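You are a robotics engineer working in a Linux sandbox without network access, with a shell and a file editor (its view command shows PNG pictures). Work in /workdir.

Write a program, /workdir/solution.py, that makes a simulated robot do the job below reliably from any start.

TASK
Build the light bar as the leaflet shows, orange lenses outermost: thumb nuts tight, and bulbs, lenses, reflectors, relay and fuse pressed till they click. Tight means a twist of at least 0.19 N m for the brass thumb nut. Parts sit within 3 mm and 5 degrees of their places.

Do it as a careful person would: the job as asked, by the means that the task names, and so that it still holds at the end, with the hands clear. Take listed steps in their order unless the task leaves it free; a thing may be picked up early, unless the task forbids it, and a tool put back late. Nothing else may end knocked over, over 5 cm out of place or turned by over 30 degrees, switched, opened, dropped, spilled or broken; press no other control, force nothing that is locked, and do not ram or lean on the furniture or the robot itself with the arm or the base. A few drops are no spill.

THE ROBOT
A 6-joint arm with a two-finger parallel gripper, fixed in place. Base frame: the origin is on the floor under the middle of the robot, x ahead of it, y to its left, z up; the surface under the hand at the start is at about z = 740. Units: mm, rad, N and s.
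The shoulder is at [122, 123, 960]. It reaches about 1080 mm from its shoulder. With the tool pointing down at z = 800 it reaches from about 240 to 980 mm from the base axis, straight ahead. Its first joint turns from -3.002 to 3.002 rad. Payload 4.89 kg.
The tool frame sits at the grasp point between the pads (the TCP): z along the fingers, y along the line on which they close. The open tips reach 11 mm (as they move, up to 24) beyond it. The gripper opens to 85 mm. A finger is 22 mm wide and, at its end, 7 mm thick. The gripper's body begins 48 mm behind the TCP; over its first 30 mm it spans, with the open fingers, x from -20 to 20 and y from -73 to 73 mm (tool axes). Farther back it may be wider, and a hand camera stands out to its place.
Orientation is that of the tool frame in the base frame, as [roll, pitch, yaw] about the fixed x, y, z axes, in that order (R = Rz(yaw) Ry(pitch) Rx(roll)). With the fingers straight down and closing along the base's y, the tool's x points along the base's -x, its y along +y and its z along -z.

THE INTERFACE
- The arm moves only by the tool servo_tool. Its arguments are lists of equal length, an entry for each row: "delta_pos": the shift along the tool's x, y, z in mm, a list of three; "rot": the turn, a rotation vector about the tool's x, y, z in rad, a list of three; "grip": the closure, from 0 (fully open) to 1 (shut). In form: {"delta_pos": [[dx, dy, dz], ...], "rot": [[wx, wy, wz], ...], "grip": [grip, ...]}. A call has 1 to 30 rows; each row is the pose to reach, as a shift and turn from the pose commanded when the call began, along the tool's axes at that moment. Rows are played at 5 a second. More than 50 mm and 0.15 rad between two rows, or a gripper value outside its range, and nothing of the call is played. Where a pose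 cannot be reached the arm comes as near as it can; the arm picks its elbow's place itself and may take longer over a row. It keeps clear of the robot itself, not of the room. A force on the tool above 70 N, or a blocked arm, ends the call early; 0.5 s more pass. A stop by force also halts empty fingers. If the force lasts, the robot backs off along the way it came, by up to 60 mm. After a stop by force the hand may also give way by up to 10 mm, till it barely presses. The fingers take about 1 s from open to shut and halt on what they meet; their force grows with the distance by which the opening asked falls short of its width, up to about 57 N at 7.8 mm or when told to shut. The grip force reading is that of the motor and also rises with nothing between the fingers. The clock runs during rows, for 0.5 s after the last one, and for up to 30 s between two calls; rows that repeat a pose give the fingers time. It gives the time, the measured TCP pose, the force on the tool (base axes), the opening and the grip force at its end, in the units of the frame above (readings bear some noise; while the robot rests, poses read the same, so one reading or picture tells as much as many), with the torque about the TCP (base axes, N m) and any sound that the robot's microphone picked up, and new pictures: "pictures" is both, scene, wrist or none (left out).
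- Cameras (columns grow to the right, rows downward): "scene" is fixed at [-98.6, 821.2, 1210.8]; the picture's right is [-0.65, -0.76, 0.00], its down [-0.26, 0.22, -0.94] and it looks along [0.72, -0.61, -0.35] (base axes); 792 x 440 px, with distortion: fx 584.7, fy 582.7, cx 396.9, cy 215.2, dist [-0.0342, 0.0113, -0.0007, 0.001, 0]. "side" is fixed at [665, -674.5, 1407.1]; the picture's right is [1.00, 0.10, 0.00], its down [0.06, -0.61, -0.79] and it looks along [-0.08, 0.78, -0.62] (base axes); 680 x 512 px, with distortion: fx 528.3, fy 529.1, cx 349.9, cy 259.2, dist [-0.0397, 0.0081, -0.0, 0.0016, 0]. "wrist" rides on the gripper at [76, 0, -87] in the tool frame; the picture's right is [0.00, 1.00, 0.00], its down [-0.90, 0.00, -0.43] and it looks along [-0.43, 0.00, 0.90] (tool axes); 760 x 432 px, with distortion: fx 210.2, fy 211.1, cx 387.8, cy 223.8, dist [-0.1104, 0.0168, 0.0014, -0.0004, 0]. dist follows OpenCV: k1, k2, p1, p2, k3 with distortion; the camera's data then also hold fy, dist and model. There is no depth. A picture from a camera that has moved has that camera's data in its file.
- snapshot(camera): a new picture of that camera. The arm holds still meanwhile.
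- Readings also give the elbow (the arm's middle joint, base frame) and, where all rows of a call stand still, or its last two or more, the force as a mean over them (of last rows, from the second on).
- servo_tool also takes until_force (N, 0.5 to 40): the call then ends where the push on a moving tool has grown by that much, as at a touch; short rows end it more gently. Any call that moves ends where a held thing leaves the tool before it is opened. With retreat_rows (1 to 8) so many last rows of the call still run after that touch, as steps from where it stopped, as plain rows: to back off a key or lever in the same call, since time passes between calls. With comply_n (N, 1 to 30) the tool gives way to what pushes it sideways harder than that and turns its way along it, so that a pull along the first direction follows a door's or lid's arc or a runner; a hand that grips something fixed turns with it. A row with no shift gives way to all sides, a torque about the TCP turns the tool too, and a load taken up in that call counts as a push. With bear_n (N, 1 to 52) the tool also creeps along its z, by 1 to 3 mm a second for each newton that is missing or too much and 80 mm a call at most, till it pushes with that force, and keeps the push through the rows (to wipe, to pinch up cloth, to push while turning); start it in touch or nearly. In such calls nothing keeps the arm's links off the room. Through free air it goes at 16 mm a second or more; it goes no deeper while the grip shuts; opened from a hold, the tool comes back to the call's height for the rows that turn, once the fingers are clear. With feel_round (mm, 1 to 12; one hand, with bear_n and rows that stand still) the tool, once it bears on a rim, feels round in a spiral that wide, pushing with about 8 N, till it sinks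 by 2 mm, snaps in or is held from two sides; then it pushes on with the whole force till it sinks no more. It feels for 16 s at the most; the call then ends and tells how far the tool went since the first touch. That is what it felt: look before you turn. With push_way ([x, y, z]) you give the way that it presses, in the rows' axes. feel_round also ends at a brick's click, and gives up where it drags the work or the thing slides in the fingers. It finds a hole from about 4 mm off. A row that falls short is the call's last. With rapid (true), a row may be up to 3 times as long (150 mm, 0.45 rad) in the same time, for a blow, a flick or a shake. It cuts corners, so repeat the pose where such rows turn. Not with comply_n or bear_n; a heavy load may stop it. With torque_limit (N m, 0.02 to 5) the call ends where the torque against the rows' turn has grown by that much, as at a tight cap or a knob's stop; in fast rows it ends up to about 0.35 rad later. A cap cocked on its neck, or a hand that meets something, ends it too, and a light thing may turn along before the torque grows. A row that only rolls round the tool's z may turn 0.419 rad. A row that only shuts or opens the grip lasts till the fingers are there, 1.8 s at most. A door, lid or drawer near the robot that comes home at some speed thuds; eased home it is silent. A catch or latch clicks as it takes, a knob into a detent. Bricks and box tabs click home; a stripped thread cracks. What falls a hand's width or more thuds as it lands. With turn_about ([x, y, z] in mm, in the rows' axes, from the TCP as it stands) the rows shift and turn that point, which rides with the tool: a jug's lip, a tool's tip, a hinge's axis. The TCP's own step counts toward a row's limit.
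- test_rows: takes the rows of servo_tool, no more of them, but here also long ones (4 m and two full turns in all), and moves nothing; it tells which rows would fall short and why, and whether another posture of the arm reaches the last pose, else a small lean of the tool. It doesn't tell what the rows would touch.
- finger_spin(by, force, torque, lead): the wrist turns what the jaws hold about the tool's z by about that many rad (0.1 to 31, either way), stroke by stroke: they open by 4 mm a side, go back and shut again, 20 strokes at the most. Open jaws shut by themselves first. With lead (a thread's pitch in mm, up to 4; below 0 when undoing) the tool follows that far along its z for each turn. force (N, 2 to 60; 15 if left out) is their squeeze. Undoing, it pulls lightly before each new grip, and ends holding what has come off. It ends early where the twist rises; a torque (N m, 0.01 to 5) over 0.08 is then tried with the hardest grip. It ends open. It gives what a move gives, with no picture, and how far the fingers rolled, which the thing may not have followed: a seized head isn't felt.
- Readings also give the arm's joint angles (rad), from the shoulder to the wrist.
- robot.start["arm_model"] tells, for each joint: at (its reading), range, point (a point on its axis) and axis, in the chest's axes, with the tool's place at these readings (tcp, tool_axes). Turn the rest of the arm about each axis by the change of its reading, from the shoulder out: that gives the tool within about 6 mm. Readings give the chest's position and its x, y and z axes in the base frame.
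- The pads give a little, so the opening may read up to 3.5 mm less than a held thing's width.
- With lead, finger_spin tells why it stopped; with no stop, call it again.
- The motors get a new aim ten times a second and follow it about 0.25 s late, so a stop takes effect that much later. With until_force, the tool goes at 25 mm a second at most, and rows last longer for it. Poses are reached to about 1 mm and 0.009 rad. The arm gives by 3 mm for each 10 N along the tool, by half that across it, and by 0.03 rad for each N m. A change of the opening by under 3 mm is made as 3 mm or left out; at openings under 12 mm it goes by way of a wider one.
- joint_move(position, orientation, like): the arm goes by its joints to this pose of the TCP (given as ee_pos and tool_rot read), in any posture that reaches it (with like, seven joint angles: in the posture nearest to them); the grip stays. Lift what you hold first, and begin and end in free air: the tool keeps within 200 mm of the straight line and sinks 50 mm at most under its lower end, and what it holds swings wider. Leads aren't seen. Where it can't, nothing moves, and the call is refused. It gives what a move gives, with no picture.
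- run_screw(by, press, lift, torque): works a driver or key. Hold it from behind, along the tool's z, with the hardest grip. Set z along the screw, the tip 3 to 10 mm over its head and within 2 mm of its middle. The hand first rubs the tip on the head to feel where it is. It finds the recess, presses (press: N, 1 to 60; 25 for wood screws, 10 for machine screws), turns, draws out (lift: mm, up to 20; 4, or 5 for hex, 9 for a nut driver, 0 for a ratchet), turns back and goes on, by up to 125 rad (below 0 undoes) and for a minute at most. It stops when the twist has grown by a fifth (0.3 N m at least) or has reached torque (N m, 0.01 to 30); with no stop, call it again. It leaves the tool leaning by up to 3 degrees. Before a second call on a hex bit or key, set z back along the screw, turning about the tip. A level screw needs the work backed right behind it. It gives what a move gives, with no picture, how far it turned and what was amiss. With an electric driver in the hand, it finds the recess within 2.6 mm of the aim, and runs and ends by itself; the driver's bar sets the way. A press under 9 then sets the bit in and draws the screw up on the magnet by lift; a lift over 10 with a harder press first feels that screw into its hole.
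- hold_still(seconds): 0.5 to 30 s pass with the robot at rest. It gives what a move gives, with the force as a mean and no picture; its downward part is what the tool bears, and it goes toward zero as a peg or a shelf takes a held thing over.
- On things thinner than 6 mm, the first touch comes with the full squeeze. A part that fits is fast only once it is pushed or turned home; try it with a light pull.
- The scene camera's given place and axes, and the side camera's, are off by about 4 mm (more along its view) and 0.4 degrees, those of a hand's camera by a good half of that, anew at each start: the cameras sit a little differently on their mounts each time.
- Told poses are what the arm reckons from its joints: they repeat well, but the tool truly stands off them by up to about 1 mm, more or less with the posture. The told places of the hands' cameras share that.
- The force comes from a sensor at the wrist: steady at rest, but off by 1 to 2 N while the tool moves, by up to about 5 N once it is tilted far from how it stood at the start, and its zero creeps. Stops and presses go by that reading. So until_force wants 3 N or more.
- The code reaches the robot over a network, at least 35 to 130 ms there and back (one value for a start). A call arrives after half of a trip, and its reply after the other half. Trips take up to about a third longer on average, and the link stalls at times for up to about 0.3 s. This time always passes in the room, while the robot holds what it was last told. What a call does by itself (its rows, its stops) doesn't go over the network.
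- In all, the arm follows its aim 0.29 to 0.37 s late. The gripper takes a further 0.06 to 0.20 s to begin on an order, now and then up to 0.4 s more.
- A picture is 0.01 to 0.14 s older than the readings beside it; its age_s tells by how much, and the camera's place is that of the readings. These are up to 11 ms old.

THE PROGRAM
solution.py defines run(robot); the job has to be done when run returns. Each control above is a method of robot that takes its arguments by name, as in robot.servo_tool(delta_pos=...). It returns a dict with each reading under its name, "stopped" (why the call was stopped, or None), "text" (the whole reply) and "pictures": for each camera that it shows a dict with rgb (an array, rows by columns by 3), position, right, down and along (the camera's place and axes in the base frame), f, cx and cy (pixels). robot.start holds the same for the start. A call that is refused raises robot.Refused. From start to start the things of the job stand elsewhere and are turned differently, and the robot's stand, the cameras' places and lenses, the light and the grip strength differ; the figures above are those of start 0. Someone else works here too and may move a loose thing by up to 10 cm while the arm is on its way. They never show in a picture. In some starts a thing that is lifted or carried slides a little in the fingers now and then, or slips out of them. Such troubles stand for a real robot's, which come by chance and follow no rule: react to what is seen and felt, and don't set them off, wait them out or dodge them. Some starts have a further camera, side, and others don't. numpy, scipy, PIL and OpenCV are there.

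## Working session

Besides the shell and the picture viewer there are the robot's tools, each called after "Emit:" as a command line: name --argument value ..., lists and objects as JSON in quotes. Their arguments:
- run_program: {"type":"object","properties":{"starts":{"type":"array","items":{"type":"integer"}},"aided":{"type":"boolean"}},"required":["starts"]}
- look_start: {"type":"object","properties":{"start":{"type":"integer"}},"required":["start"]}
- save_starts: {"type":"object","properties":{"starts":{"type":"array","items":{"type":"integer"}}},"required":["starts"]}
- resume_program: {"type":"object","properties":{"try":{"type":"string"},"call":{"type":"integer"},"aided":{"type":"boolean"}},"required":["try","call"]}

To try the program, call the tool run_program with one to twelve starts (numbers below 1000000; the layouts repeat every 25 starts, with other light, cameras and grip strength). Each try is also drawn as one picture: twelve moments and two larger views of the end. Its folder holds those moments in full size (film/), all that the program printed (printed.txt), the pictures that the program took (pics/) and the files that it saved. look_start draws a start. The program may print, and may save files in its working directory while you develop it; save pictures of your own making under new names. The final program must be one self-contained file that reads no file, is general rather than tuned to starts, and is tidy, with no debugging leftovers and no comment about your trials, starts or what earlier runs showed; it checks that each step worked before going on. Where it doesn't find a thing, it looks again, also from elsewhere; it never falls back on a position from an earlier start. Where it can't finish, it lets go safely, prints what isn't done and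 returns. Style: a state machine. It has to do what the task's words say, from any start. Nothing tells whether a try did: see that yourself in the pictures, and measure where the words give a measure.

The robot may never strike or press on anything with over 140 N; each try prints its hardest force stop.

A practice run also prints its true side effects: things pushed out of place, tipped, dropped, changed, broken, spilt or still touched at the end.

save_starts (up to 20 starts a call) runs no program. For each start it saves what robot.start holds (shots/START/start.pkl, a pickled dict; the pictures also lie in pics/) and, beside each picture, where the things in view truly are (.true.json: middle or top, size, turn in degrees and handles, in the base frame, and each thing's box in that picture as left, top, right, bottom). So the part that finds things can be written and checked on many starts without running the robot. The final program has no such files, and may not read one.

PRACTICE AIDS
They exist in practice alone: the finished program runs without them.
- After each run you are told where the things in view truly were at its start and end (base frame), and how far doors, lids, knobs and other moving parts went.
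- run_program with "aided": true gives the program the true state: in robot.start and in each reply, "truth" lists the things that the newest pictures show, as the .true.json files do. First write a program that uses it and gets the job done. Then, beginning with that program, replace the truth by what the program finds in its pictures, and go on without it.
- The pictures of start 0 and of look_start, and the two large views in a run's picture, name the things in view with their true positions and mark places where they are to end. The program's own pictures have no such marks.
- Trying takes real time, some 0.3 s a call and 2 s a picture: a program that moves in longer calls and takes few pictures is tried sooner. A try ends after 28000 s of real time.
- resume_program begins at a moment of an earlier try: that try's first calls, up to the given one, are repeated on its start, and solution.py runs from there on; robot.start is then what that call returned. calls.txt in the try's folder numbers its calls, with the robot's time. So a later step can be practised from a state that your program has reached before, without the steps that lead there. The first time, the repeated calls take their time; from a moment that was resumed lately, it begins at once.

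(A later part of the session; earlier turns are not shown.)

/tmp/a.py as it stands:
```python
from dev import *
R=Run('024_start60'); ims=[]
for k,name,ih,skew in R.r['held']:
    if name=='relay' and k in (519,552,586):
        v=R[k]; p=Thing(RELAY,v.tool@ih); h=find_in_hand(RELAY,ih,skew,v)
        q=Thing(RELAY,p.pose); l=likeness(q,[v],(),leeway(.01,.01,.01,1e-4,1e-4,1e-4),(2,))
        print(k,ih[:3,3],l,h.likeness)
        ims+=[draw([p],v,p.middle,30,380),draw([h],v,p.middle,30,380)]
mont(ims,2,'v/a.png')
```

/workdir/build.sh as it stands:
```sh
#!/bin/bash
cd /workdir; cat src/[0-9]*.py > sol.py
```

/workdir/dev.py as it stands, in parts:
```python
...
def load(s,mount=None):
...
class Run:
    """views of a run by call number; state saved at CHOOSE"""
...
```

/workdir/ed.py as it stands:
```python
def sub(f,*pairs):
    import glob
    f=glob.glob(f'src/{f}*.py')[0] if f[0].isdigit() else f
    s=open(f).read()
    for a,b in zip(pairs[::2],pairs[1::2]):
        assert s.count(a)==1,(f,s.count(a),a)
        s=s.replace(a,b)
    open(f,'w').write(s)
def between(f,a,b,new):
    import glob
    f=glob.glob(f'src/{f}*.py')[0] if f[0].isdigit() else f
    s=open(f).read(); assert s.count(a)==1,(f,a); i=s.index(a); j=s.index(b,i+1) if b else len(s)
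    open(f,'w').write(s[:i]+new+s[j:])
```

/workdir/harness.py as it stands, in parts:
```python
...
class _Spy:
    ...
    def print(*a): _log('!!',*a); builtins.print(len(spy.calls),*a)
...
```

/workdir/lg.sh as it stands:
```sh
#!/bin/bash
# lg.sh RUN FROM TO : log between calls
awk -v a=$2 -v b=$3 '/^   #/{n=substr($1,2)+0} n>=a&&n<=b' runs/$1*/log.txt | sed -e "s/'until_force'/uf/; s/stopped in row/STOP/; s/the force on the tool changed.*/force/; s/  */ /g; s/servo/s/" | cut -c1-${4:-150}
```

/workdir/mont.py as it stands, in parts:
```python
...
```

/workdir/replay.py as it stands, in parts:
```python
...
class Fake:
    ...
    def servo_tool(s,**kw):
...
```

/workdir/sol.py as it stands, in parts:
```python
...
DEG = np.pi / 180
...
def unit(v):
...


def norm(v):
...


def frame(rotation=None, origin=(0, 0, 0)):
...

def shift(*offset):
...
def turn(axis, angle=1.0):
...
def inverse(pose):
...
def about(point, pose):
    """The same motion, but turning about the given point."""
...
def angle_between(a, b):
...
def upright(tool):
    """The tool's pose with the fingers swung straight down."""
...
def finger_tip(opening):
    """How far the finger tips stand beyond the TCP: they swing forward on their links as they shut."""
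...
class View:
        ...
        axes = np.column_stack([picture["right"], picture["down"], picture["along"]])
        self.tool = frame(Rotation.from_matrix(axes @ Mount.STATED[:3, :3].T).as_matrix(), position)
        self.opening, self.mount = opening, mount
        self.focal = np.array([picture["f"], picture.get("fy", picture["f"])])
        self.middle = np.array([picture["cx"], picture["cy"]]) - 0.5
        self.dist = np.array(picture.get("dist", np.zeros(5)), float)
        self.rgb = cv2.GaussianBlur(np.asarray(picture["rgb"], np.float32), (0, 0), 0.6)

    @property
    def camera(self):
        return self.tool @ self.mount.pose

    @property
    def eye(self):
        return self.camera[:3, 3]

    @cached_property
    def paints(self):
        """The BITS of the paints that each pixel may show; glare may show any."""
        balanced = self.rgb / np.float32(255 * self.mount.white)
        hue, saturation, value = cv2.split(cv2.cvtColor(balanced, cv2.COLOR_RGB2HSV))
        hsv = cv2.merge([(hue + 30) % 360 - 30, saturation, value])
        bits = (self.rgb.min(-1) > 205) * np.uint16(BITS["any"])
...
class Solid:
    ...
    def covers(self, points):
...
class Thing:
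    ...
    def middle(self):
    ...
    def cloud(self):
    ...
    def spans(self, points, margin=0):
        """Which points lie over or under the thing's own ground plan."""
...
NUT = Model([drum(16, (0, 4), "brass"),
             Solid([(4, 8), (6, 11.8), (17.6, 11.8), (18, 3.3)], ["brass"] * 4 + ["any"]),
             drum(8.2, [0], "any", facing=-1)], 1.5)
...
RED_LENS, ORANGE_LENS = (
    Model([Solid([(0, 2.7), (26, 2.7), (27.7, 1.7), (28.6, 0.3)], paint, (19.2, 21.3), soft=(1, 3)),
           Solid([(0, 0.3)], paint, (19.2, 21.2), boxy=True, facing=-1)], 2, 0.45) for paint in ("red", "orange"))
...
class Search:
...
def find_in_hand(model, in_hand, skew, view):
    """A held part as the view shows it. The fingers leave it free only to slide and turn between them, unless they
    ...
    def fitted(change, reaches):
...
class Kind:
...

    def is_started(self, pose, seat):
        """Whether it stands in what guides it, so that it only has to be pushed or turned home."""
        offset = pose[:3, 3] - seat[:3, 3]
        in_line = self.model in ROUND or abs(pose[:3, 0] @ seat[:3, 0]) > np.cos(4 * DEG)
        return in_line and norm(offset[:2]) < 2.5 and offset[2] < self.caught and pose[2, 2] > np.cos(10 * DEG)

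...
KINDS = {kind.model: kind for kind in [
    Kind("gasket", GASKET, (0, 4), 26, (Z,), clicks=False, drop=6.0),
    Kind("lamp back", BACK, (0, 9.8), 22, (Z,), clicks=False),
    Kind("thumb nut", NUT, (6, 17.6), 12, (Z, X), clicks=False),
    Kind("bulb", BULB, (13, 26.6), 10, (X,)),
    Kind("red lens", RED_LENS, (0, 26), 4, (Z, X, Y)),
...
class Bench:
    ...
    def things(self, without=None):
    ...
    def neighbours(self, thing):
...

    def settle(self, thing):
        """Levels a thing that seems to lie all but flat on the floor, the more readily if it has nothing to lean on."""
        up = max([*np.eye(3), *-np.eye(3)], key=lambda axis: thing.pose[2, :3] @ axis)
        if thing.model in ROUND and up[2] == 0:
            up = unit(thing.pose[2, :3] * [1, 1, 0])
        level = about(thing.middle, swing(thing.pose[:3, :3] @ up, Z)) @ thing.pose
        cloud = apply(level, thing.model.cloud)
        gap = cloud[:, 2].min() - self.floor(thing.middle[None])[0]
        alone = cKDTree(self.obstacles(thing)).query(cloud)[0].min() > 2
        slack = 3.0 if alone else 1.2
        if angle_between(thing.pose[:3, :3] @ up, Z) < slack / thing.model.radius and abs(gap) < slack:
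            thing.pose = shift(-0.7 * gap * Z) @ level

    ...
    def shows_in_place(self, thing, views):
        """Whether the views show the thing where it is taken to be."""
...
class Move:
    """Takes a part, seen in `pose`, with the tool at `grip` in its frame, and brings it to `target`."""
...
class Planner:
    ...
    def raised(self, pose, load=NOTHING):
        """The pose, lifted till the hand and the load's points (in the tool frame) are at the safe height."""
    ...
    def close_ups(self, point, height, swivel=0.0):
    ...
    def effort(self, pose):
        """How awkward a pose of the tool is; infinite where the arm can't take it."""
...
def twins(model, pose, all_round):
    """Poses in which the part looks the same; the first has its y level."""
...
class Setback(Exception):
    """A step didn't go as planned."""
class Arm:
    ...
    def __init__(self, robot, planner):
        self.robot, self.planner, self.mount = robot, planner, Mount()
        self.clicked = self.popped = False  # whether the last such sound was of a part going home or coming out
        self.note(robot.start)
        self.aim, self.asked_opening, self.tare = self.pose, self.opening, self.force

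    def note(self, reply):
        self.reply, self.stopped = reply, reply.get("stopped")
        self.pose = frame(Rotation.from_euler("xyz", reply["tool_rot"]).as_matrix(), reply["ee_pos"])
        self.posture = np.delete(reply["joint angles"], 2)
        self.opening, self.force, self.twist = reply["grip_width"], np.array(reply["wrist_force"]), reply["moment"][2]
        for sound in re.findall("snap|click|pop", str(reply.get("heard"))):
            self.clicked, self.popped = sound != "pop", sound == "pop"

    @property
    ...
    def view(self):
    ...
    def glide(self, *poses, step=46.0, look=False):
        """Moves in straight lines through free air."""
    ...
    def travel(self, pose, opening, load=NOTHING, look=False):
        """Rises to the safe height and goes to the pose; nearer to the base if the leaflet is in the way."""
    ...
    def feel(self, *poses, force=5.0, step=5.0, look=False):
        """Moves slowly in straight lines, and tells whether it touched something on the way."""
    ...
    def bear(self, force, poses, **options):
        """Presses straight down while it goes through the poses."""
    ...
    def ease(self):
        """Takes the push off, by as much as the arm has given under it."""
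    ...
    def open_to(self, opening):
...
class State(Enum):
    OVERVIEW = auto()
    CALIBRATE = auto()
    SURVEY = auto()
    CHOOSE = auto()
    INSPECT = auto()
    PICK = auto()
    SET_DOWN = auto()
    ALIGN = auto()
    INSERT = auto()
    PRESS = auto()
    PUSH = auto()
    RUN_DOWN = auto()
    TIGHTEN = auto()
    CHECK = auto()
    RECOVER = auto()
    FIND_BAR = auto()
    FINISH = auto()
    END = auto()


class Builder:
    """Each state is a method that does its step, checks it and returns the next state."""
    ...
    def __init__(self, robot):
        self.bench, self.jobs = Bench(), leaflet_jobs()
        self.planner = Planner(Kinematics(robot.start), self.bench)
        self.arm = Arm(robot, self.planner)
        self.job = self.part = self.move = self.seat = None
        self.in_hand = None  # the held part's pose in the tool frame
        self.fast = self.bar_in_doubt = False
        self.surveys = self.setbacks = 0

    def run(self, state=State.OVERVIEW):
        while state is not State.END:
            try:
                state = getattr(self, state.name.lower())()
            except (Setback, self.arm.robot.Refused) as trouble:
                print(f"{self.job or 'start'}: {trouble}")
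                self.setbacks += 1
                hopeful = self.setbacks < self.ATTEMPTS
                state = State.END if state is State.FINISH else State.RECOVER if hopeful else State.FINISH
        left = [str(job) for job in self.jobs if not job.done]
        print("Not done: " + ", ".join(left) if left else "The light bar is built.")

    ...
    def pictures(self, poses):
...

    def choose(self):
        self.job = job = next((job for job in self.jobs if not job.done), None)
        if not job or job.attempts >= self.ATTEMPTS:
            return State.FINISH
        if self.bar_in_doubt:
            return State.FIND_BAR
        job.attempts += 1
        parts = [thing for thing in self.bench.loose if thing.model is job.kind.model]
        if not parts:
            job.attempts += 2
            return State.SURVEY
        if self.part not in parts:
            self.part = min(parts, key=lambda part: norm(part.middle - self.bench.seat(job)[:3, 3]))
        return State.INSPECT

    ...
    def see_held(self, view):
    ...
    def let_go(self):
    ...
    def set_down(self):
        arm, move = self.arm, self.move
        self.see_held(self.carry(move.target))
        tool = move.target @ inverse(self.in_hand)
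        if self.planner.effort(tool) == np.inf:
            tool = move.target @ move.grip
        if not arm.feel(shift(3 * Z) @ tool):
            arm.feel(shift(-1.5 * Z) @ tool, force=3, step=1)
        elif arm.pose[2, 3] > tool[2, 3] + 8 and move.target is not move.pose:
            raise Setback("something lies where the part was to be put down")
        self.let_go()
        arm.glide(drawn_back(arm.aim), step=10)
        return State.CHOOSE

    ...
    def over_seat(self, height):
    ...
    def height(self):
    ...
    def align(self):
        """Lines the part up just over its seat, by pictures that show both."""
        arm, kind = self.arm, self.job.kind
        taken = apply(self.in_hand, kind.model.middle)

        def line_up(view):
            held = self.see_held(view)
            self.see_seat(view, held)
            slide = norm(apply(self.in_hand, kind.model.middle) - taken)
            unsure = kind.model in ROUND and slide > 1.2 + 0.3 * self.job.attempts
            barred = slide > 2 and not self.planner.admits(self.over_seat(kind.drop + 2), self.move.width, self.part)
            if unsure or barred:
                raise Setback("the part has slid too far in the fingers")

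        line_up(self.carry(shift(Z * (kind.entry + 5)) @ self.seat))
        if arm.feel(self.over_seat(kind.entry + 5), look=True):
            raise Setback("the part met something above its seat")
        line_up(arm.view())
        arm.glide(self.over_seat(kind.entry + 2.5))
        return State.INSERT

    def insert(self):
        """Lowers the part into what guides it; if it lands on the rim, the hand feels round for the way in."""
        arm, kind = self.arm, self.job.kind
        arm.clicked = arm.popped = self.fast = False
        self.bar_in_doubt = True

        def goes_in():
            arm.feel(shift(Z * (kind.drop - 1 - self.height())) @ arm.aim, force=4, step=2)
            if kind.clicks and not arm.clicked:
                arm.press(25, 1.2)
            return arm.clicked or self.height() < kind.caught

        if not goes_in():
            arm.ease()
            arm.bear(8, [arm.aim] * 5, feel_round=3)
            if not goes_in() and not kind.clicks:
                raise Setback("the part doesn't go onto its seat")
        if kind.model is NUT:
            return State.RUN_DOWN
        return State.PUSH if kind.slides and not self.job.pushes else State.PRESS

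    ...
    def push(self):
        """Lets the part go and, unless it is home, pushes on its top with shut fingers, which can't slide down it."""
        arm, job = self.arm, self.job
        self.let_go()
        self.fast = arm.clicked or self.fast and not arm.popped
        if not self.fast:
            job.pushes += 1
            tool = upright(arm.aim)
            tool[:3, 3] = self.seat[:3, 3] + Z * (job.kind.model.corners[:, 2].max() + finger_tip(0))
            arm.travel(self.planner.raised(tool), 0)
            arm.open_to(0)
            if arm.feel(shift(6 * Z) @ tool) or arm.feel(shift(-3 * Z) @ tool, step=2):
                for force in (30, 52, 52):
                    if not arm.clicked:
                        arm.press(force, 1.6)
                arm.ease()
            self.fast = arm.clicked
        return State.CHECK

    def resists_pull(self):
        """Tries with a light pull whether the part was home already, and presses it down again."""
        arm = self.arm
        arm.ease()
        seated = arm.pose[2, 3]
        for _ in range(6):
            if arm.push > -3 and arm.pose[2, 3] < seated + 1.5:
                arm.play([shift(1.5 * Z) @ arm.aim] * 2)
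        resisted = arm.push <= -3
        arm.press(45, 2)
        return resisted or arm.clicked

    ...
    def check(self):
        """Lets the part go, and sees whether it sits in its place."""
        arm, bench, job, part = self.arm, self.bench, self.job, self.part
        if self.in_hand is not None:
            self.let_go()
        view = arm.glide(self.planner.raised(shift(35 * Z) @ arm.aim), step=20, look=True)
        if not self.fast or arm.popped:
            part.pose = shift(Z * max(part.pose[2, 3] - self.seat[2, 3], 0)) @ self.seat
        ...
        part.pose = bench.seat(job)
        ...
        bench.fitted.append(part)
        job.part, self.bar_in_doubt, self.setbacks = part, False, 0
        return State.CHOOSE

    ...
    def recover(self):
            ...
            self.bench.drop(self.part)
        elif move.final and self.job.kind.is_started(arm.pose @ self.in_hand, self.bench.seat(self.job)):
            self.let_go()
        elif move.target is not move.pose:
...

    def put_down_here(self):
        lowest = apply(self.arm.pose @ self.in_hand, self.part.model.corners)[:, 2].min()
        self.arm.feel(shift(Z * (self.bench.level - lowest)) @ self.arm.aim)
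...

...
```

View /workdir/v/a.png

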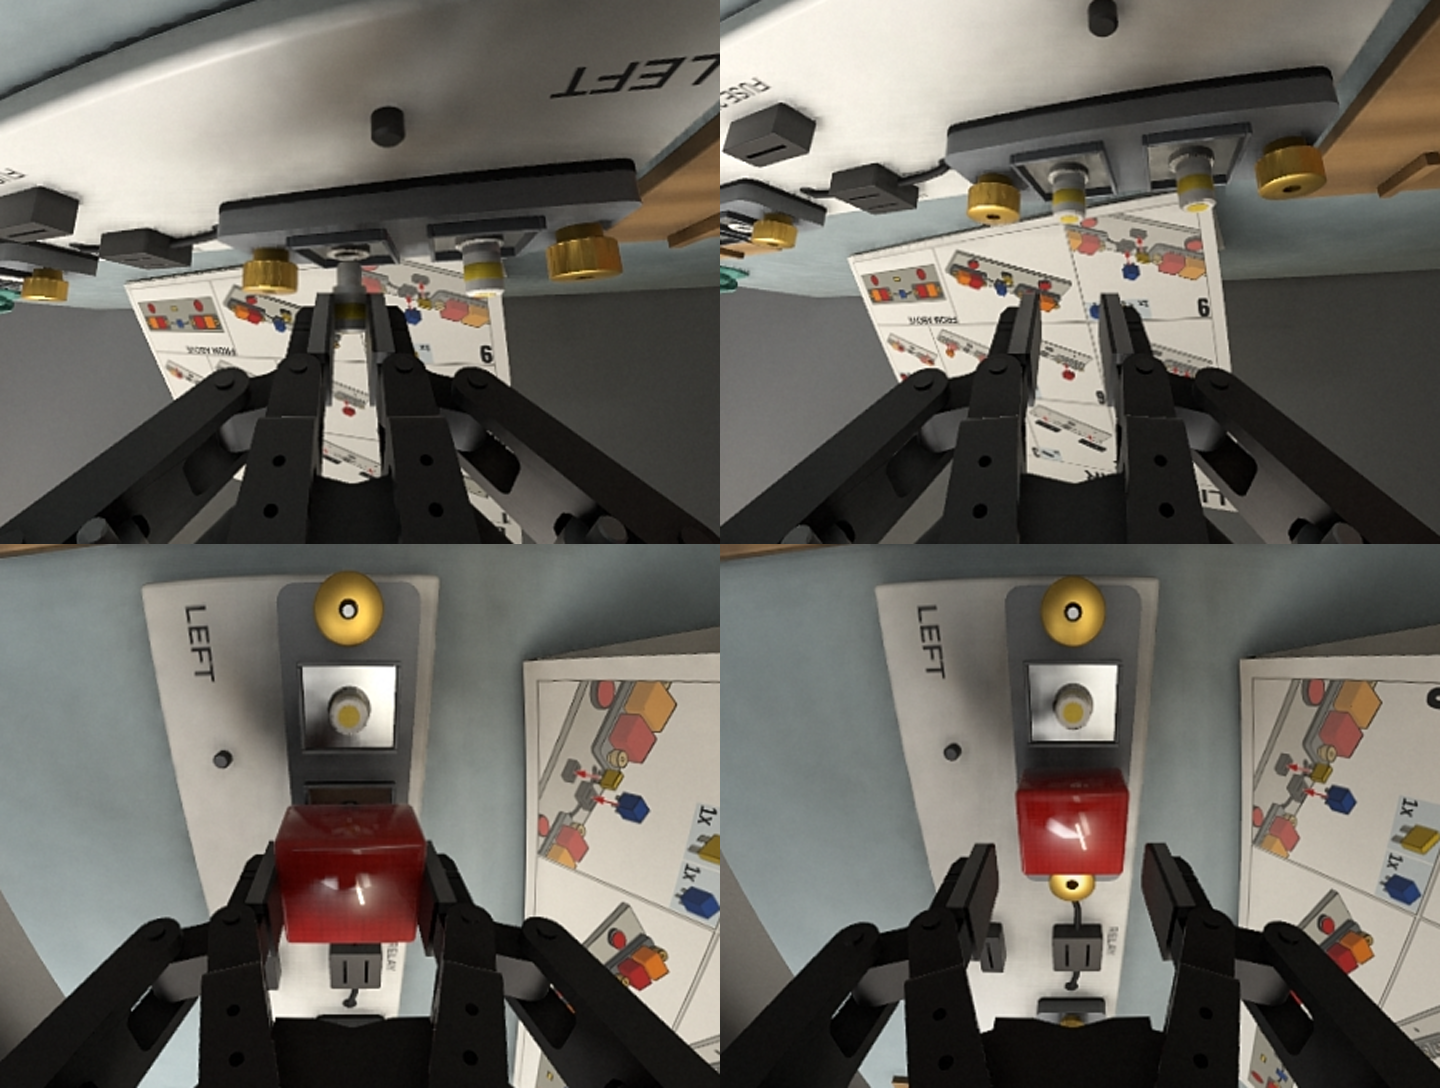

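```bash
cd /workdir && cp /tmp/a.py a5.py && sed -i 's/30,380/30,300/g; s/mont(ims,2/mont(ims[:4],4/' a5.py && OMP_NUM_THREADS=1 python a5.py; sed -n '/^def leeway/,/^def merit/p' src/40_fit.py
```

```text
519 [ 0.12  0.   40.41] 0.8058465236975304 1.165969442546374
552 [-0.11  0.   40.91] 0.8400507432277518 1.1466698615635549
586 [ 0.14  0.   40.94] 1.1228914615023504 1.2082129521452094
def leeway(*sigmas, axes=np.eye(3)):
    """The stiffness that lets a fit shift and turn about this much along and about the given axes."""
    both = np.kron(np.eye(2), axes)
    return both @ np.diag(np.array(sigmas, float) ** -2) @ both.T


FREE = leeway(5, 5, 5, 0.3, 0.3, 0.3)
SLIDING = leeway(5, 5, 0.01, 1e-5, 1e-5, 0.3)
FAIR, GOOD = 0.5, 0.85  # of likeness


def fit(thing, views, others=(), stiffness=FREE, reaches=(4, 3, 2, 2), rounds=2):
    """Moves the thing till its edges lie on those of the pictures.
    Returns the length in pixels of the edges that do, and that of all its edges in view."""
    drift, tracings = np.zeros(6), []
    for reach in reaches:
        tracings = trace(thing, views, others)
        for _ in range(rounds if tracings else 0):
            pivot = thing.middle
            rows = np.vstack([tracing.match(thing.pose, reach).rows(pivot) for tracing in tracings])
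            step = solve_step(rows, np.concatenate([t.offset for t in tracings]),
                              np.concatenate([t.weight for t in tracings]), stiffness, drift)
            thing.pose = shift(step[:3]) @ about(pivot, turn(step[3:])) @ thing.pose
            drift += step
    return sum(t.support @ t.length for t in tracings), sum(t.length.sum() for t in tracings) + 10


def skin_seen(thing, view, others=()):
    """The places of the thing's skin that the view shows, and their paints."""
    points, normals = apply(thing.pose, thing.model.skin), thing.model.normals @ thing.pose[:3, :3].T
    shown = (dot(normals, unit(view.eye - points)) > 0.35) & (thing.model.paints != BITS["any"])
    shown[shown] = visible(points[shown] + 0.3 * normals[shown], view, [thing, *others])
    return points[shown], thing.model.paints[shown]


def paint_share(thing, views, others=()):
    """The share of the thing's skin that has the right colour in the pictures."""
    right, total = 0, 3
    for view in views:
        points, paints = skin_seen(thing, view, others)
        right += np.count_nonzero(view.lookup(points, view.paints) & (paints | BITS["any"]))
        total += len(points)
    return right / total


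def likeness(thing, views, others=(), stiffness=FREE, reaches=(4, 3, 2, 2)):
    """Fits the thing and tells, from 0 to about 1, how well its edges and colours agree with the pictures."""
    borne, length = fit(thing, views, others, stiffness, reaches)
    return borne / length * paint_share(thing, views, others) / thing.model.clearness


def merit(thing, views, others, reaches):
```

View /workdir/v/a.png

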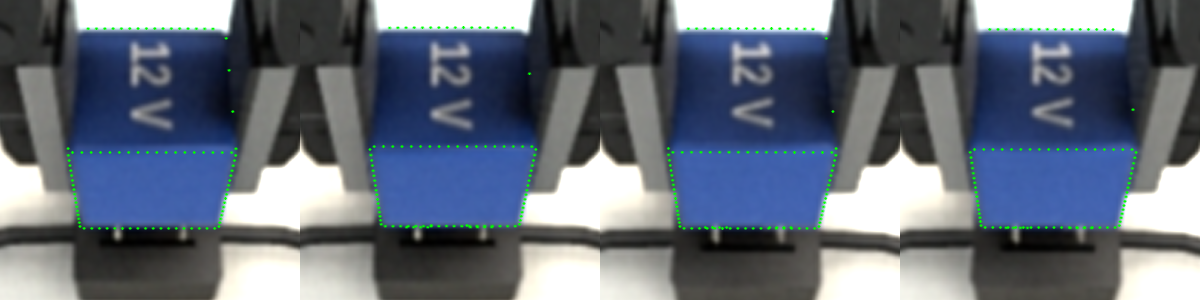

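```bash
cd /workdir && cat > a6.py <<'EOF'
from dev import *
import re as _re
rows={}
for d in sorted(glob.glob('runs/02[1-4]_*')):
    R=Run(d.split('/')[1]); H=R.r['held']; log=open(d+'/log.txt').read().split('\n')
    seats={}; n=0
    for l in log:
        if l.startswith('   #'): n=int(l.split()[0][1:])
        if l.startswith('   seat'): seats[n]=np.array(l.split('[')[1].strip(']').split(),float)
    for a,b in zip(H,H[1:]):
        if b[0]==a[0]+1 and a[1] in('relay','fuse','red lens','orange lens'):
            M=[m for m,k in KINDS.items() if k.name==a[1]][0]
            snap=next((k for k in range(b[0],min(b[0]+14,len(R.calls))) if 'snap' in str(R.calls[k][2].get('heard'))),None)
            if snap is None: continue
            end=next(k for k in range(snap,snap+9) if R.calls[k+1][2]['grasp_force']<5)
            q=R.calls[end][2]; P=frame(Rotation.from_euler('xyz',q['tool_rot']).as_matrix(),q['ee_pos'])
            seat=seats[min(k for k in seats if k>b[0])]; v=R[b[0]]
            ih=inverse(v.tool)@find_in_hand(M,b[2],b[3],v).pose; w=unit(np.cross(P[:3,1],-Z))
            e=[((P@x)[:3,3]-seat)@w for x in (a[2],b[2],ih)]
            rows.setdefault(a[1].split()[-1],[]).append(f"{d[-2:]}:{angle_between(P[:3,2],-Z)/DEG:.0f}° {e[0]:.1f}/{e[1]:.1f}/{e[2]:.1f}")
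for k,v in rows.items(): print(k,' | '.join(v))
EOF
OMP_NUM_THREADS=1 python a6.py
```

```text
lens t9:9° -0.7/-0.4/-0.2 | t9:0° -1.3/-1.0/-0.9 | t9:25° -1.0/-0.7/0.1 | t9:0° -0.9/-1.1/-1.2 | 29:7° -0.8/-1.5/-1.4 | 29:1° -1.4/-1.1/-1.0 | 29:7° -0.2/-0.6/0.0 | 29:0° -1.6/-0.6/-1.2 | 37:0° -0.9/-1.1/-1.1 | 37:0° -0.4/-0.5/-0.2 | 37:1° 0.1/-0.4/-1.2 | 37:2° -1.7/-1.3/-1.2 | 46:1° -0.5/-0.9/-1.1 | 46:1° -1.2/-0.4/-0.5 | 46:16° -1.2/-1.5/-0.9 | 46:0° -0.3/-0.2/-0.3 | 47:1° -0.7/-0.8/-0.9 | 47:0° -1.1/-1.3/-1.5 | 47:1° -1.1/-0.7/-1.3 | 47:1° -0.2/-1.0/-0.8 | 51:6° -1.0/-2.1/-2.2 | 51:2° -2.7/-2.3/-2.2 | 51:14° 0.2/-1.4/-0.8 | 51:1° -0.1/0.0/-0.1 | 55:1° 0.2/-0.1/-0.3 | 55:2° -1.5/-1.2/-0.7 | 55:3° -0.9/-1.6/-1.1 | 55:1° 0.6/-0.3/-1.0 | 58:1° -0.4/0.1/0.1 | 58:1° -0.5/-0.4/-0.2 | 58:6° 0.5/-0.1/-3.0 | 58:7° -0.8/-0.3/-0.2 | 60:7° -1.2/-1.9/-1.8 | 60:0° -1.0/-0.8/-1.0 | 60:22° -0.5/-0.7/-0.4 | 60:1° -1.4/-1.3/-1.5 | 64:1° -1.7/-2.3/-2.1 | 64:1° -1.0/-0.4/-0.6 | 64:7° 0.0/-1.1/-0.9 | 64:1° -0.2/-0.0/-0.1 | 66:7° -0.6/-1.3/-1.3 | 66:0° -1.2/-0.9/-1.0 | 66:24° 0.1/0.2/-0.1 | 66:1° -1.1/-0.8/-0.9 | 70:1° -0.5/-1.2/-0.7 | 70:1° -1.6/-0.9/-0.8 | 70:0° -0.6/-1.0/-0.1 | 70:1° -1.2/-0.8/-0.5 | 73:6° 0.2/-0.3/-0.5 | 73:0° -1.0/-0.6/-0.5 | 73:14° 0.0/-0.6/0.3 | 73:0° 1.0/0.9/0.8
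relay t9:46° 0.1/-0.2/-0.2 | 29:53° 0.5/0.0/-0.0 | 37:48° 0.5/-0.3/-0.2 | 46:45° -7.2/-0.5/-0.5 | 47:37° 0.2/-0.5/-0.6 | 47:36° -0.2/-0.7/-1.0 | 51:46° -0.4/-0.2/-0.1 | 55:45° -0.6/-0.5/-0.6 | 58:46° 0.1/-0.5/-0.5 | 60:0° -0.3/-0.9/-1.2 | 64:45° -0.9/-0.9/-1.6 | 66:47° 0.8/0.3/0.4 | 70:46° -0.1/-0.3/-0.3 | 73:46° 0.9/0.1/0.1
fuse t9:48° -1.5/-1.1/-1.0 | 29:49° -1.7/-1.2/-1.3 | 37:46° 0.8/-0.2/0.1 | 46:50° 0.7/-2.4/-2.2 | 47:38° -1.4/-1.0/-0.7 | 47:45° 0.5/0.0/-0.2 | 51:49° -0.4/-0.1/-0.2 | 55:48° -0.8/-0.6/-0.6 | 58:53° -0.2/-0.2/-0.6 | 60:48° -0.7/-0.2/-0.3 | 64:52° -0.0/-0.4/-0.3 | 66:48° -1.1/-0.7/-0.7 | 70:48° -1.0/-0.6/-0.6 | 73:52° 0.4/0.1/-0.1
```

```bash
cd /workdir && cat > e3.py <<'EOF'
from ed import *
sub('70',"""        self.clicked = self.popped = False  # whether the last such sound was of a part going home or coming out
""","""        self.clicks = 0  # parts heard going home, less those heard coming out and those already counted as fitted
""","""            self.clicked, self.popped = sound != "pop", sound == "pop"
""","""            self.clicks += -1 if sound == "pop" else 1
""")
sub('80',"""    FIND_BAR = auto()
""","""    FIND_BAR = auto()
    RESEAT = auto()
""","""        self.surveys = self.setbacks = 0
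""","""        self.surveys = self.setbacks = 0
        self.rechecked, self.doubts = [], []  # fitted parts tried since a pop was heard, and pops never cleared up
""","""if not job.done]
        print(""","""if not job.done] + self.doubts
        print(""")
between('80',"    def choose(self):","        job.attempts += 1","""    def choose(self):
        self.job = job = next((job for job in self.jobs if not job.done), None)
        if self.bar_in_doubt:
            return State.FIND_BAR
        if self.arm.clicks < 0:
            return State.RESEAT
        self.rechecked.clear()
        if not job or job.attempts >= self.ATTEMPTS:
            return State.FINISH
""")
between('80',"    def insert(self):","    def resists_pull(self):",'''    def has_clicked(self):
        if self.arm.clicks < 0:
            raise Setback("a fitted part has popped out")
        return self.arm.clicks > 0

    def insert(self):
        """Lowers the part into what guides it. If it lands on the rim, the hand feels round for the way in,
        then tries a little ahead and behind, since that is the way in which the camera judges worst."""
        arm, kind = self.arm, self.job.kind
        self.fast, self.bar_in_doubt = False, True

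        def goes_in():
            arm.feel(shift(Z * (kind.drop - 1 - self.height())) @ arm.aim, force=4, step=2)
            for force in (3, 10, 25):
                if kind.clicks and not self.has_clicked():
                    arm.press(force, 1.2)
            return self.has_clicked() or self.height() < kind.caught

        def feels_in():
            arm.ease()
            if not self.has_clicked():
                arm.bear(8, [arm.aim] * 5, feel_round=3)
            return goes_in()

        def goes_in_at(offset):
            arm.ease()
            ahead = unit(np.cross(Z, arm.aim[:3, 1]))
            arm.glide(shift(3 * Z) @ arm.aim, shift(offset * ahead) @ self.over_seat(kind.entry + 2.5))
            return goes_in()

        if not (goes_in() or feels_in() or kind.shallow or any(map(goes_in_at, (-1.2, 1.2, -2.4, 2.4)))):
            raise Setback("the part doesn't go onto its seat")
        if kind.model is NUT:
            return State.RUN_DOWN
        return State.PUSH if kind.slides and not self.job.pushes else State.PRESS

    def press(self):
        """Presses harder, and then with a slight rocking, till the part clicks or, if it is a plate, lies flat."""
        arm, kind = self.arm, self.job.kind

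        def is_home():
            return self.has_clicked() if kind.clicks else self.height() < kind.drop + 1.5

        forces = (40, 52) if kind.clicks else (8,)
        for force in forces:
            if not is_home():
                arm.press(force, 1.4)
        if not is_home():
            foot, angles = (arm.pose @ self.in_hand)[:3, 3], np.linspace(0, 4 * np.pi, 20)
            rocking = [about(foot, turn(np.cos(angle) * X + np.sin(angle) * Y, 0.03)) @ arm.aim for angle in angles]
            arm.bear(forces[-1], rocking + [arm.aim] * 2, look=True)
            self.see_held(arm.view())
        self.fast = is_home() or self.job.pushes > 1 and abs(self.height()) < 1.5 and self.resists_pull()
        if not self.fast and self.height() > kind.caught:
            raise Setback("the part doesn't go into its seat")
        return State.PUSH if kind.clicks else State.CHECK

    def push(self):
        """Lets the part go, and pushes on its top unless it is home and has stayed there."""
        arm, clicks = self.arm, self.arm.clicks
        self.let_go()
        self.fast = arm.clicks > 0 or self.fast and arm.clicks == clicks
        if not self.fast:
            self.job.pushes += 1
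            self.push_on(Thing(self.part.model, self.seat))
            self.fast = arm.clicks > 0
        return State.CHECK

    def push_on(self, part):
        """Pushes a part down till it clicks, with shut fingers, which can't slide along it as a grip can."""
        arm, clicks, tool = self.arm, self.arm.clicks, upright(self.arm.aim)
        tool[:3, 3] = (*part.middle[:2], part.cloud[:, 2].max() + finger_tip(0))
        arm.travel(self.planner.raised(tool), 0)
        arm.open_to(0)
        if arm.feel(shift(6 * Z) @ tool) or arm.feel(shift(-3 * Z) @ tool, step=1):
            for force in (12, 30, 52, 52):
                if arm.clicks <= clicks:
                    arm.press(force, 1.6)
            arm.ease()

''')
sub('80',"return resisted or arm.clicked","return resisted or self.has_clicked()",
"if not self.fast or arm.popped:","if not self.fast:",
"""        job.part, self.bar_in_doubt, self.setbacks = part, False, 0
""","""        arm.clicks = min(arm.clicks - job.kind.clicks, 0)
        job.part, self.bar_in_doubt, self.setbacks = part, False, 0
""","""        elif move.final and self.job.kind.is_started(arm.pose @ self.in_hand, self.bench.seat(self.job)):
""","""        elif move.final and arm.clicks >= 0 and job.kind.is_started(arm.pose @ self.in_hand, self.bench.seat(job)):
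""","""        arm, move = self.arm, self.move
        if not self.surveys:""","""        arm, move, job = self.arm, self.move, self.job
        if not self.surveys:""",
"""    def put_down_here(self):
""",'''    def reseat(self):
        """After a pop, takes the nearest fitted part that hasn't been tried and isn't under a lens. If it has left
        its place it is to be fitted anew; if not, a push shows whether it is the one."""
        arm, bench = self.arm, self.bench
        suspects = [job for job in self.jobs
                    if job.done and job.kind.clicks and job not in self.rechecked and not bench.covers(job.part)]
        if not suspects:
            self.doubts.append("a part that popped out and couldn't be found")
            arm.clicks += 1
            return State.CHOOSE
        self.job = job = min(suspects, key=lambda job: norm(job.part.middle - self.seat[:3, 3]))
        self.rechecked.append(job)
        if bench.shows_in_place(job.part, self.pictures(self.planner.close_ups(job.part.middle, 110))):
            self.push_on(job.part)
        else:
            bench.fitted.remove(job.part)
            bench.loose.append(job.part)
            self.part, job.part = job.part, None
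            arm.clicks += 1
        return State.CHOOSE

    def put_down_here(self):
''',
"""        arm.glide(self.over_seat(kind.entry + 2.5))
        return State.INSERT""","""        arm.glide(self.over_seat(kind.entry + 2.5))
        arm.clicks = min(arm.clicks, 0)
        return State.INSERT""")
sub('60',"""    def settle(self, thing):
""","""    def covers(self, thing):
        return any(other.spans(thing.middle) and other.middle[2] > thing.middle[2] for other in self.neighbours(thing))

    def settle(self, thing):
""")
sub('55',"""    def is_started(self, pose, seat):
""",'''    @property
    def shallow(self):
        """Whether its guide is so low that a small slide in the fingers could hide that it has gone in."""
        return self.entry < 7

    def is_started(self, pose, seat):
''')
EOF
python e3.py && grep -n "def spans" -A6 src/*.py; grep -n "clicked\|popped" src/*.py | grep -v has_clicked; cat mk.py
```

```text
src/30_solids.py:149:    def spans(self, points, margin=0):
src/30_solids.py-150-        """Which points lie over or under the thing's own ground plan."""
src/30_solids.py-151-        offset = np.abs(apply(inverse(self.pose), points) - self.model.middle)
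src/30_solids.py-152-        return np.all((offset < np.ptp(self.model.corners, axis=0) / 2 + margin)[..., :2], axis=-1)
src/30_solids.py-153-
src/30_solids.py-154-
src/80_build.py:301:            raise Setback("a fitted part has popped out")
src/80_build.py:478:            self.doubts.append("a part that popped out and couldn't be found")
# mk.py [only=0,2,..] [resume=RUN:CALL]  -> solution.py with dev harness
import glob,sys,os,pickle,base64
os.system('./build.sh'); a=dict(x.split('=') for x in sys.argv[1:]); res=None
if 'resume' in a:
    r,c=a['resume'].split(':'); res=base64.b64encode(pickle.load(open(glob.glob(f'runs/{r}*/rec.pkl')[0],'rb'))['saves'][int(c)])
only=[int(i) for i in a['only'].split(',')] if 'only' in a else None
open('solution.py','w').write(open('sol.py').read()+open('harness.py').read()+f'_ONLY={only}\n_RESUME={res}\n'+(open(a['extra']).read() if 'extra' in a else ''))
os.system('python lint.py')
```

```bash
cd /workdir && python - <<'EOF'
from ed import *
sub('60',"other.middle[2] > thing.middle[2] for other in self.neighbours(thing))","other.pose[2, 3] > thing.pose[2, 3] for other in self.things(thing))")
import pickle
r=pickle.load(open('runs/024_start58/rec.pkl','rb'))
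ih=[h[2] for h in r['held'] if h[0]==414][0]
open('extra.py','w').write(f'''
_CALLS={[c[1] for c in r['calls'][415:417]]!r}
_run0=Builder.run
def _run(b,state):
    for kw in _CALLS: b.arm.note(b.arm.robot.servo_tool(**kw))
    print('clicks',b.arm.clicks)
    b.arm.aim=b.arm.pose; b.arm.asked_opening=0
    b.jobs=b.jobs[:13]; b.job=b.jobs[12]; b.in_hand=np.array({ih.tolist()})
    b.part=min((t for t in b.bench.loose if t.model is RED_LENS),key=lambda t:norm(t.middle-[279,653,763]))
    b.seat=b.bench.seat(b.job); b.bar_in_doubt=True
    pose=min(twins(RED_LENS,b.part.pose,True),key=lambda p:b.planner.effort(p@inverse(b.in_hand)))
    b.move=Move(0,pose,inverse(b.in_hand),48,64,b.seat,True)
    _run0(b,State.PRESS)
Builder.run=_run
''')
EOF
python mk.py resume=024_start58:404 extra=extra.py
```

```text
unknown attrs set()
unused [] [] long lines 0
```

Emit:
resume_program --try "024_start58" --call 415 --aided true

```text
start 58: the program ran to its end; ended at 1096 s after 48 calls; force stops 0; side effects: none; picture: runs/030_start58/film.png
truly, at the start (base frame, mm): white light bar middle [564.0, 457.0, 760.0], turned -46.0 degrees; black gasket middle [396.0, 771.0, 759.0], turned -45.0 degrees; grey lamp back middle [336.0, 711.0, 757.0], turned -45.0 degrees; black gasket middle [891.0, 276.0, 759.0], turned -45.0 degrees; grey lamp back middle [831.0, 216.0, 757.0], turned -45.0 degrees; brass thumb nut middle [267.0, 447.0, 749.0], turned -34.0 degrees; led bulb middle [189.0, 581.0, 756.0], turned -97.0 degrees; brass thumb nut middle [223.0, 615.0, 758.0], turned -45.0 degrees; led bulb middle [233.0, 552.0, 756.0], turned -61.0 degrees; orange lens middle [166.0, 664.0, 763.0], turned -38.0 degrees; red lens middle [279.0, 653.0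, 763.0], turned -45.0 degrees; round reflector middle [320.0, 602.0, 754.0], turned -63.0 degrees; blue relay middle [209.0, 726.0, 763.0], turned 151.0 degrees; brass thumb nut middle [670.0, 173.0, 758.0], turned -86.0 degrees; led bulb middle [655.0, 39.0, 747.0], turned -120.0 degrees; brass thumb nut middle [718.0, 120.0, 758.0], turned -45.0 degrees
truly, at the end (base frame, mm): white light bar middle [563.0, 456.0, 760.0], turned -46.0 degrees; black gasket middle [484.0, 574.0, 756.0], turned 135.0 degrees; grey lamp back middle [484.0, 575.0, 765.0], turned 135.0 degrees; black gasket middle [681.0, 374.0, 756.0], turned -45.0 degrees; grey lamp back middle [680.0, 374.0, 765.0], turned -46.0 degrees; brass thumb nut middle [527.0, 530.0, 777.0], turned -50.0 degrees; brass thumb nut middle [441.0, 619.0, 777.0], turned -77.0 degrees; led bulb middle [466.0, 593.0, 776.0], turned -31.0 degrees; orange lens middle [166.0, 664.0, 763.0], turned -38.0 degrees; red lens middle [502.0, 556.0, 783.0], turned 134.0 degrees; round reflector middle [320.0, 602.0, 754.0], turned -63.0 degrees; blue relay middle [209.0, 726.0, 763.0], turned 151.0 degrees; brass thumb nut middle [723.0, 330.0, 777.0], turned -85.0 degrees; led bulb middle [662.0, 393.0, 776.0], turned -51.0 degrees; brass thumb nut middle [637.0, 419.0, 777.0], turned -25.0 degrees; led bulb middle [698.0, 356.0, 776.0], turned -177.0 degrees
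2 clicks -1
2 left red lens: a fitted part has popped out
48 The light bar is built.
done 13/13 calls 48 real 183
```

```bash
cd /workdir && ./lg.sh 030_start58 0 48 130 | grep -E "^[A-Z!]|heard|bear|like bulb|uf: 5" | head -40; python mk.py resume=024_start60:458
```

```text
 #2 t1003 s6 {'bear_n': 25} [503.6, 556.7, 796.9] F[-5.0, -4.1, 25.2] Mz0.01 w48.0 g56.5 heard: pop
!! clicks -1
PRESS left red lens @2 real13
!! left red lens: a fitted part has popped out
RECOVER left red lens @2 real13
SET_DOWN left red lens @5 real26
 #8 t1015 s2 {uf: 5.0} [279.7, 653.6, 783.1] F[0.0, 0.3, 0.3] Mz0.02 w48.0 g56.6 
FIND_BAR left red lens @11 real43
RESEAT left red lens @15 real52
 like bulb 1.25 d[-0.18 0.04 1.64] r[-0.23 0.24 -0.16]
 #21 t1040 s4 {uf: 5.0} [503.5, 556.0, 819.6] F[0.1, 0.6, -0.4] Mz0.03 w0.0 g47.4 
 #22 t1043 s10 {uf: 5.0} [503.8, 556.0, 815.8] F[-0.1, 0.4, 0.1] Mz0.04 w0.0 g49.3 STOP 9: force
 #23 t1045 s8 {'bear_n': 12} [504.0, 556.3, 815.6] F[-2.6, -1.7, 12.5] Mz0.03 w0.0 g48.5 
 #24 t1048 s8 {'bear_n': 30} [503.5, 556.0, 814.5] F[-6.2, -5.5, 30.9] Mz0.07 w0.0 g48.9 heard: snap
INSPECT left red lens @26 real98
PICK left red lens @30 real107
 #32 t1064 s13 {uf: 5.0} [279.2, 653.0, 776.3] F[0.1, 0.1, -0.5] Mz0.02 w64.3 g0.0 
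ALIGN left red lens @33 real114
 #36 t1076 s5P {uf: 5.0} [502.9, 556.8, 804.9] F[-0.1, 0.4, -0.2] Mz0.03 w48.0 g56.5 
INSERT left red lens @37 real126
 #39 t1081 s6 {'bear_n': 3} [503.2, 556.5, 797.0] F[-0.3, -0.3, 2.5] Mz0.04 w48.0 g56.4 
 #40 t1083 s6 {'bear_n': 10} [503.3, 556.6, 796.6] F[-2.0, -2.2, 10.7] Mz0.04 w48.0 g56.3 
 #41 t1085 s6 {'bear_n': 25} [503.2, 556.6, 796.2] F[-4.6, -4.8, 24.7] Mz0.03 w48.0 g56.1 
PRESS left red lens @41 real156
 #42 t1087 s7 {'bear_n': 40} [502.8, 555.9, 795.5] F[-4.9, -5.7, 39.6] Mz0.03 w48.0 g57.1 heard: snap
PUSH left red lens @42 real165
CHECK left red lens @46 real180
FINISH @47 real182
!! The light bar is built.
unknown attrs set()
unused [] [] long lines 0
```

```bash
cd /workdir && python mk.py && cp sol.py v/sol_031.py
```

```text
unknown attrs set()
unused [] [] long lines 0
```

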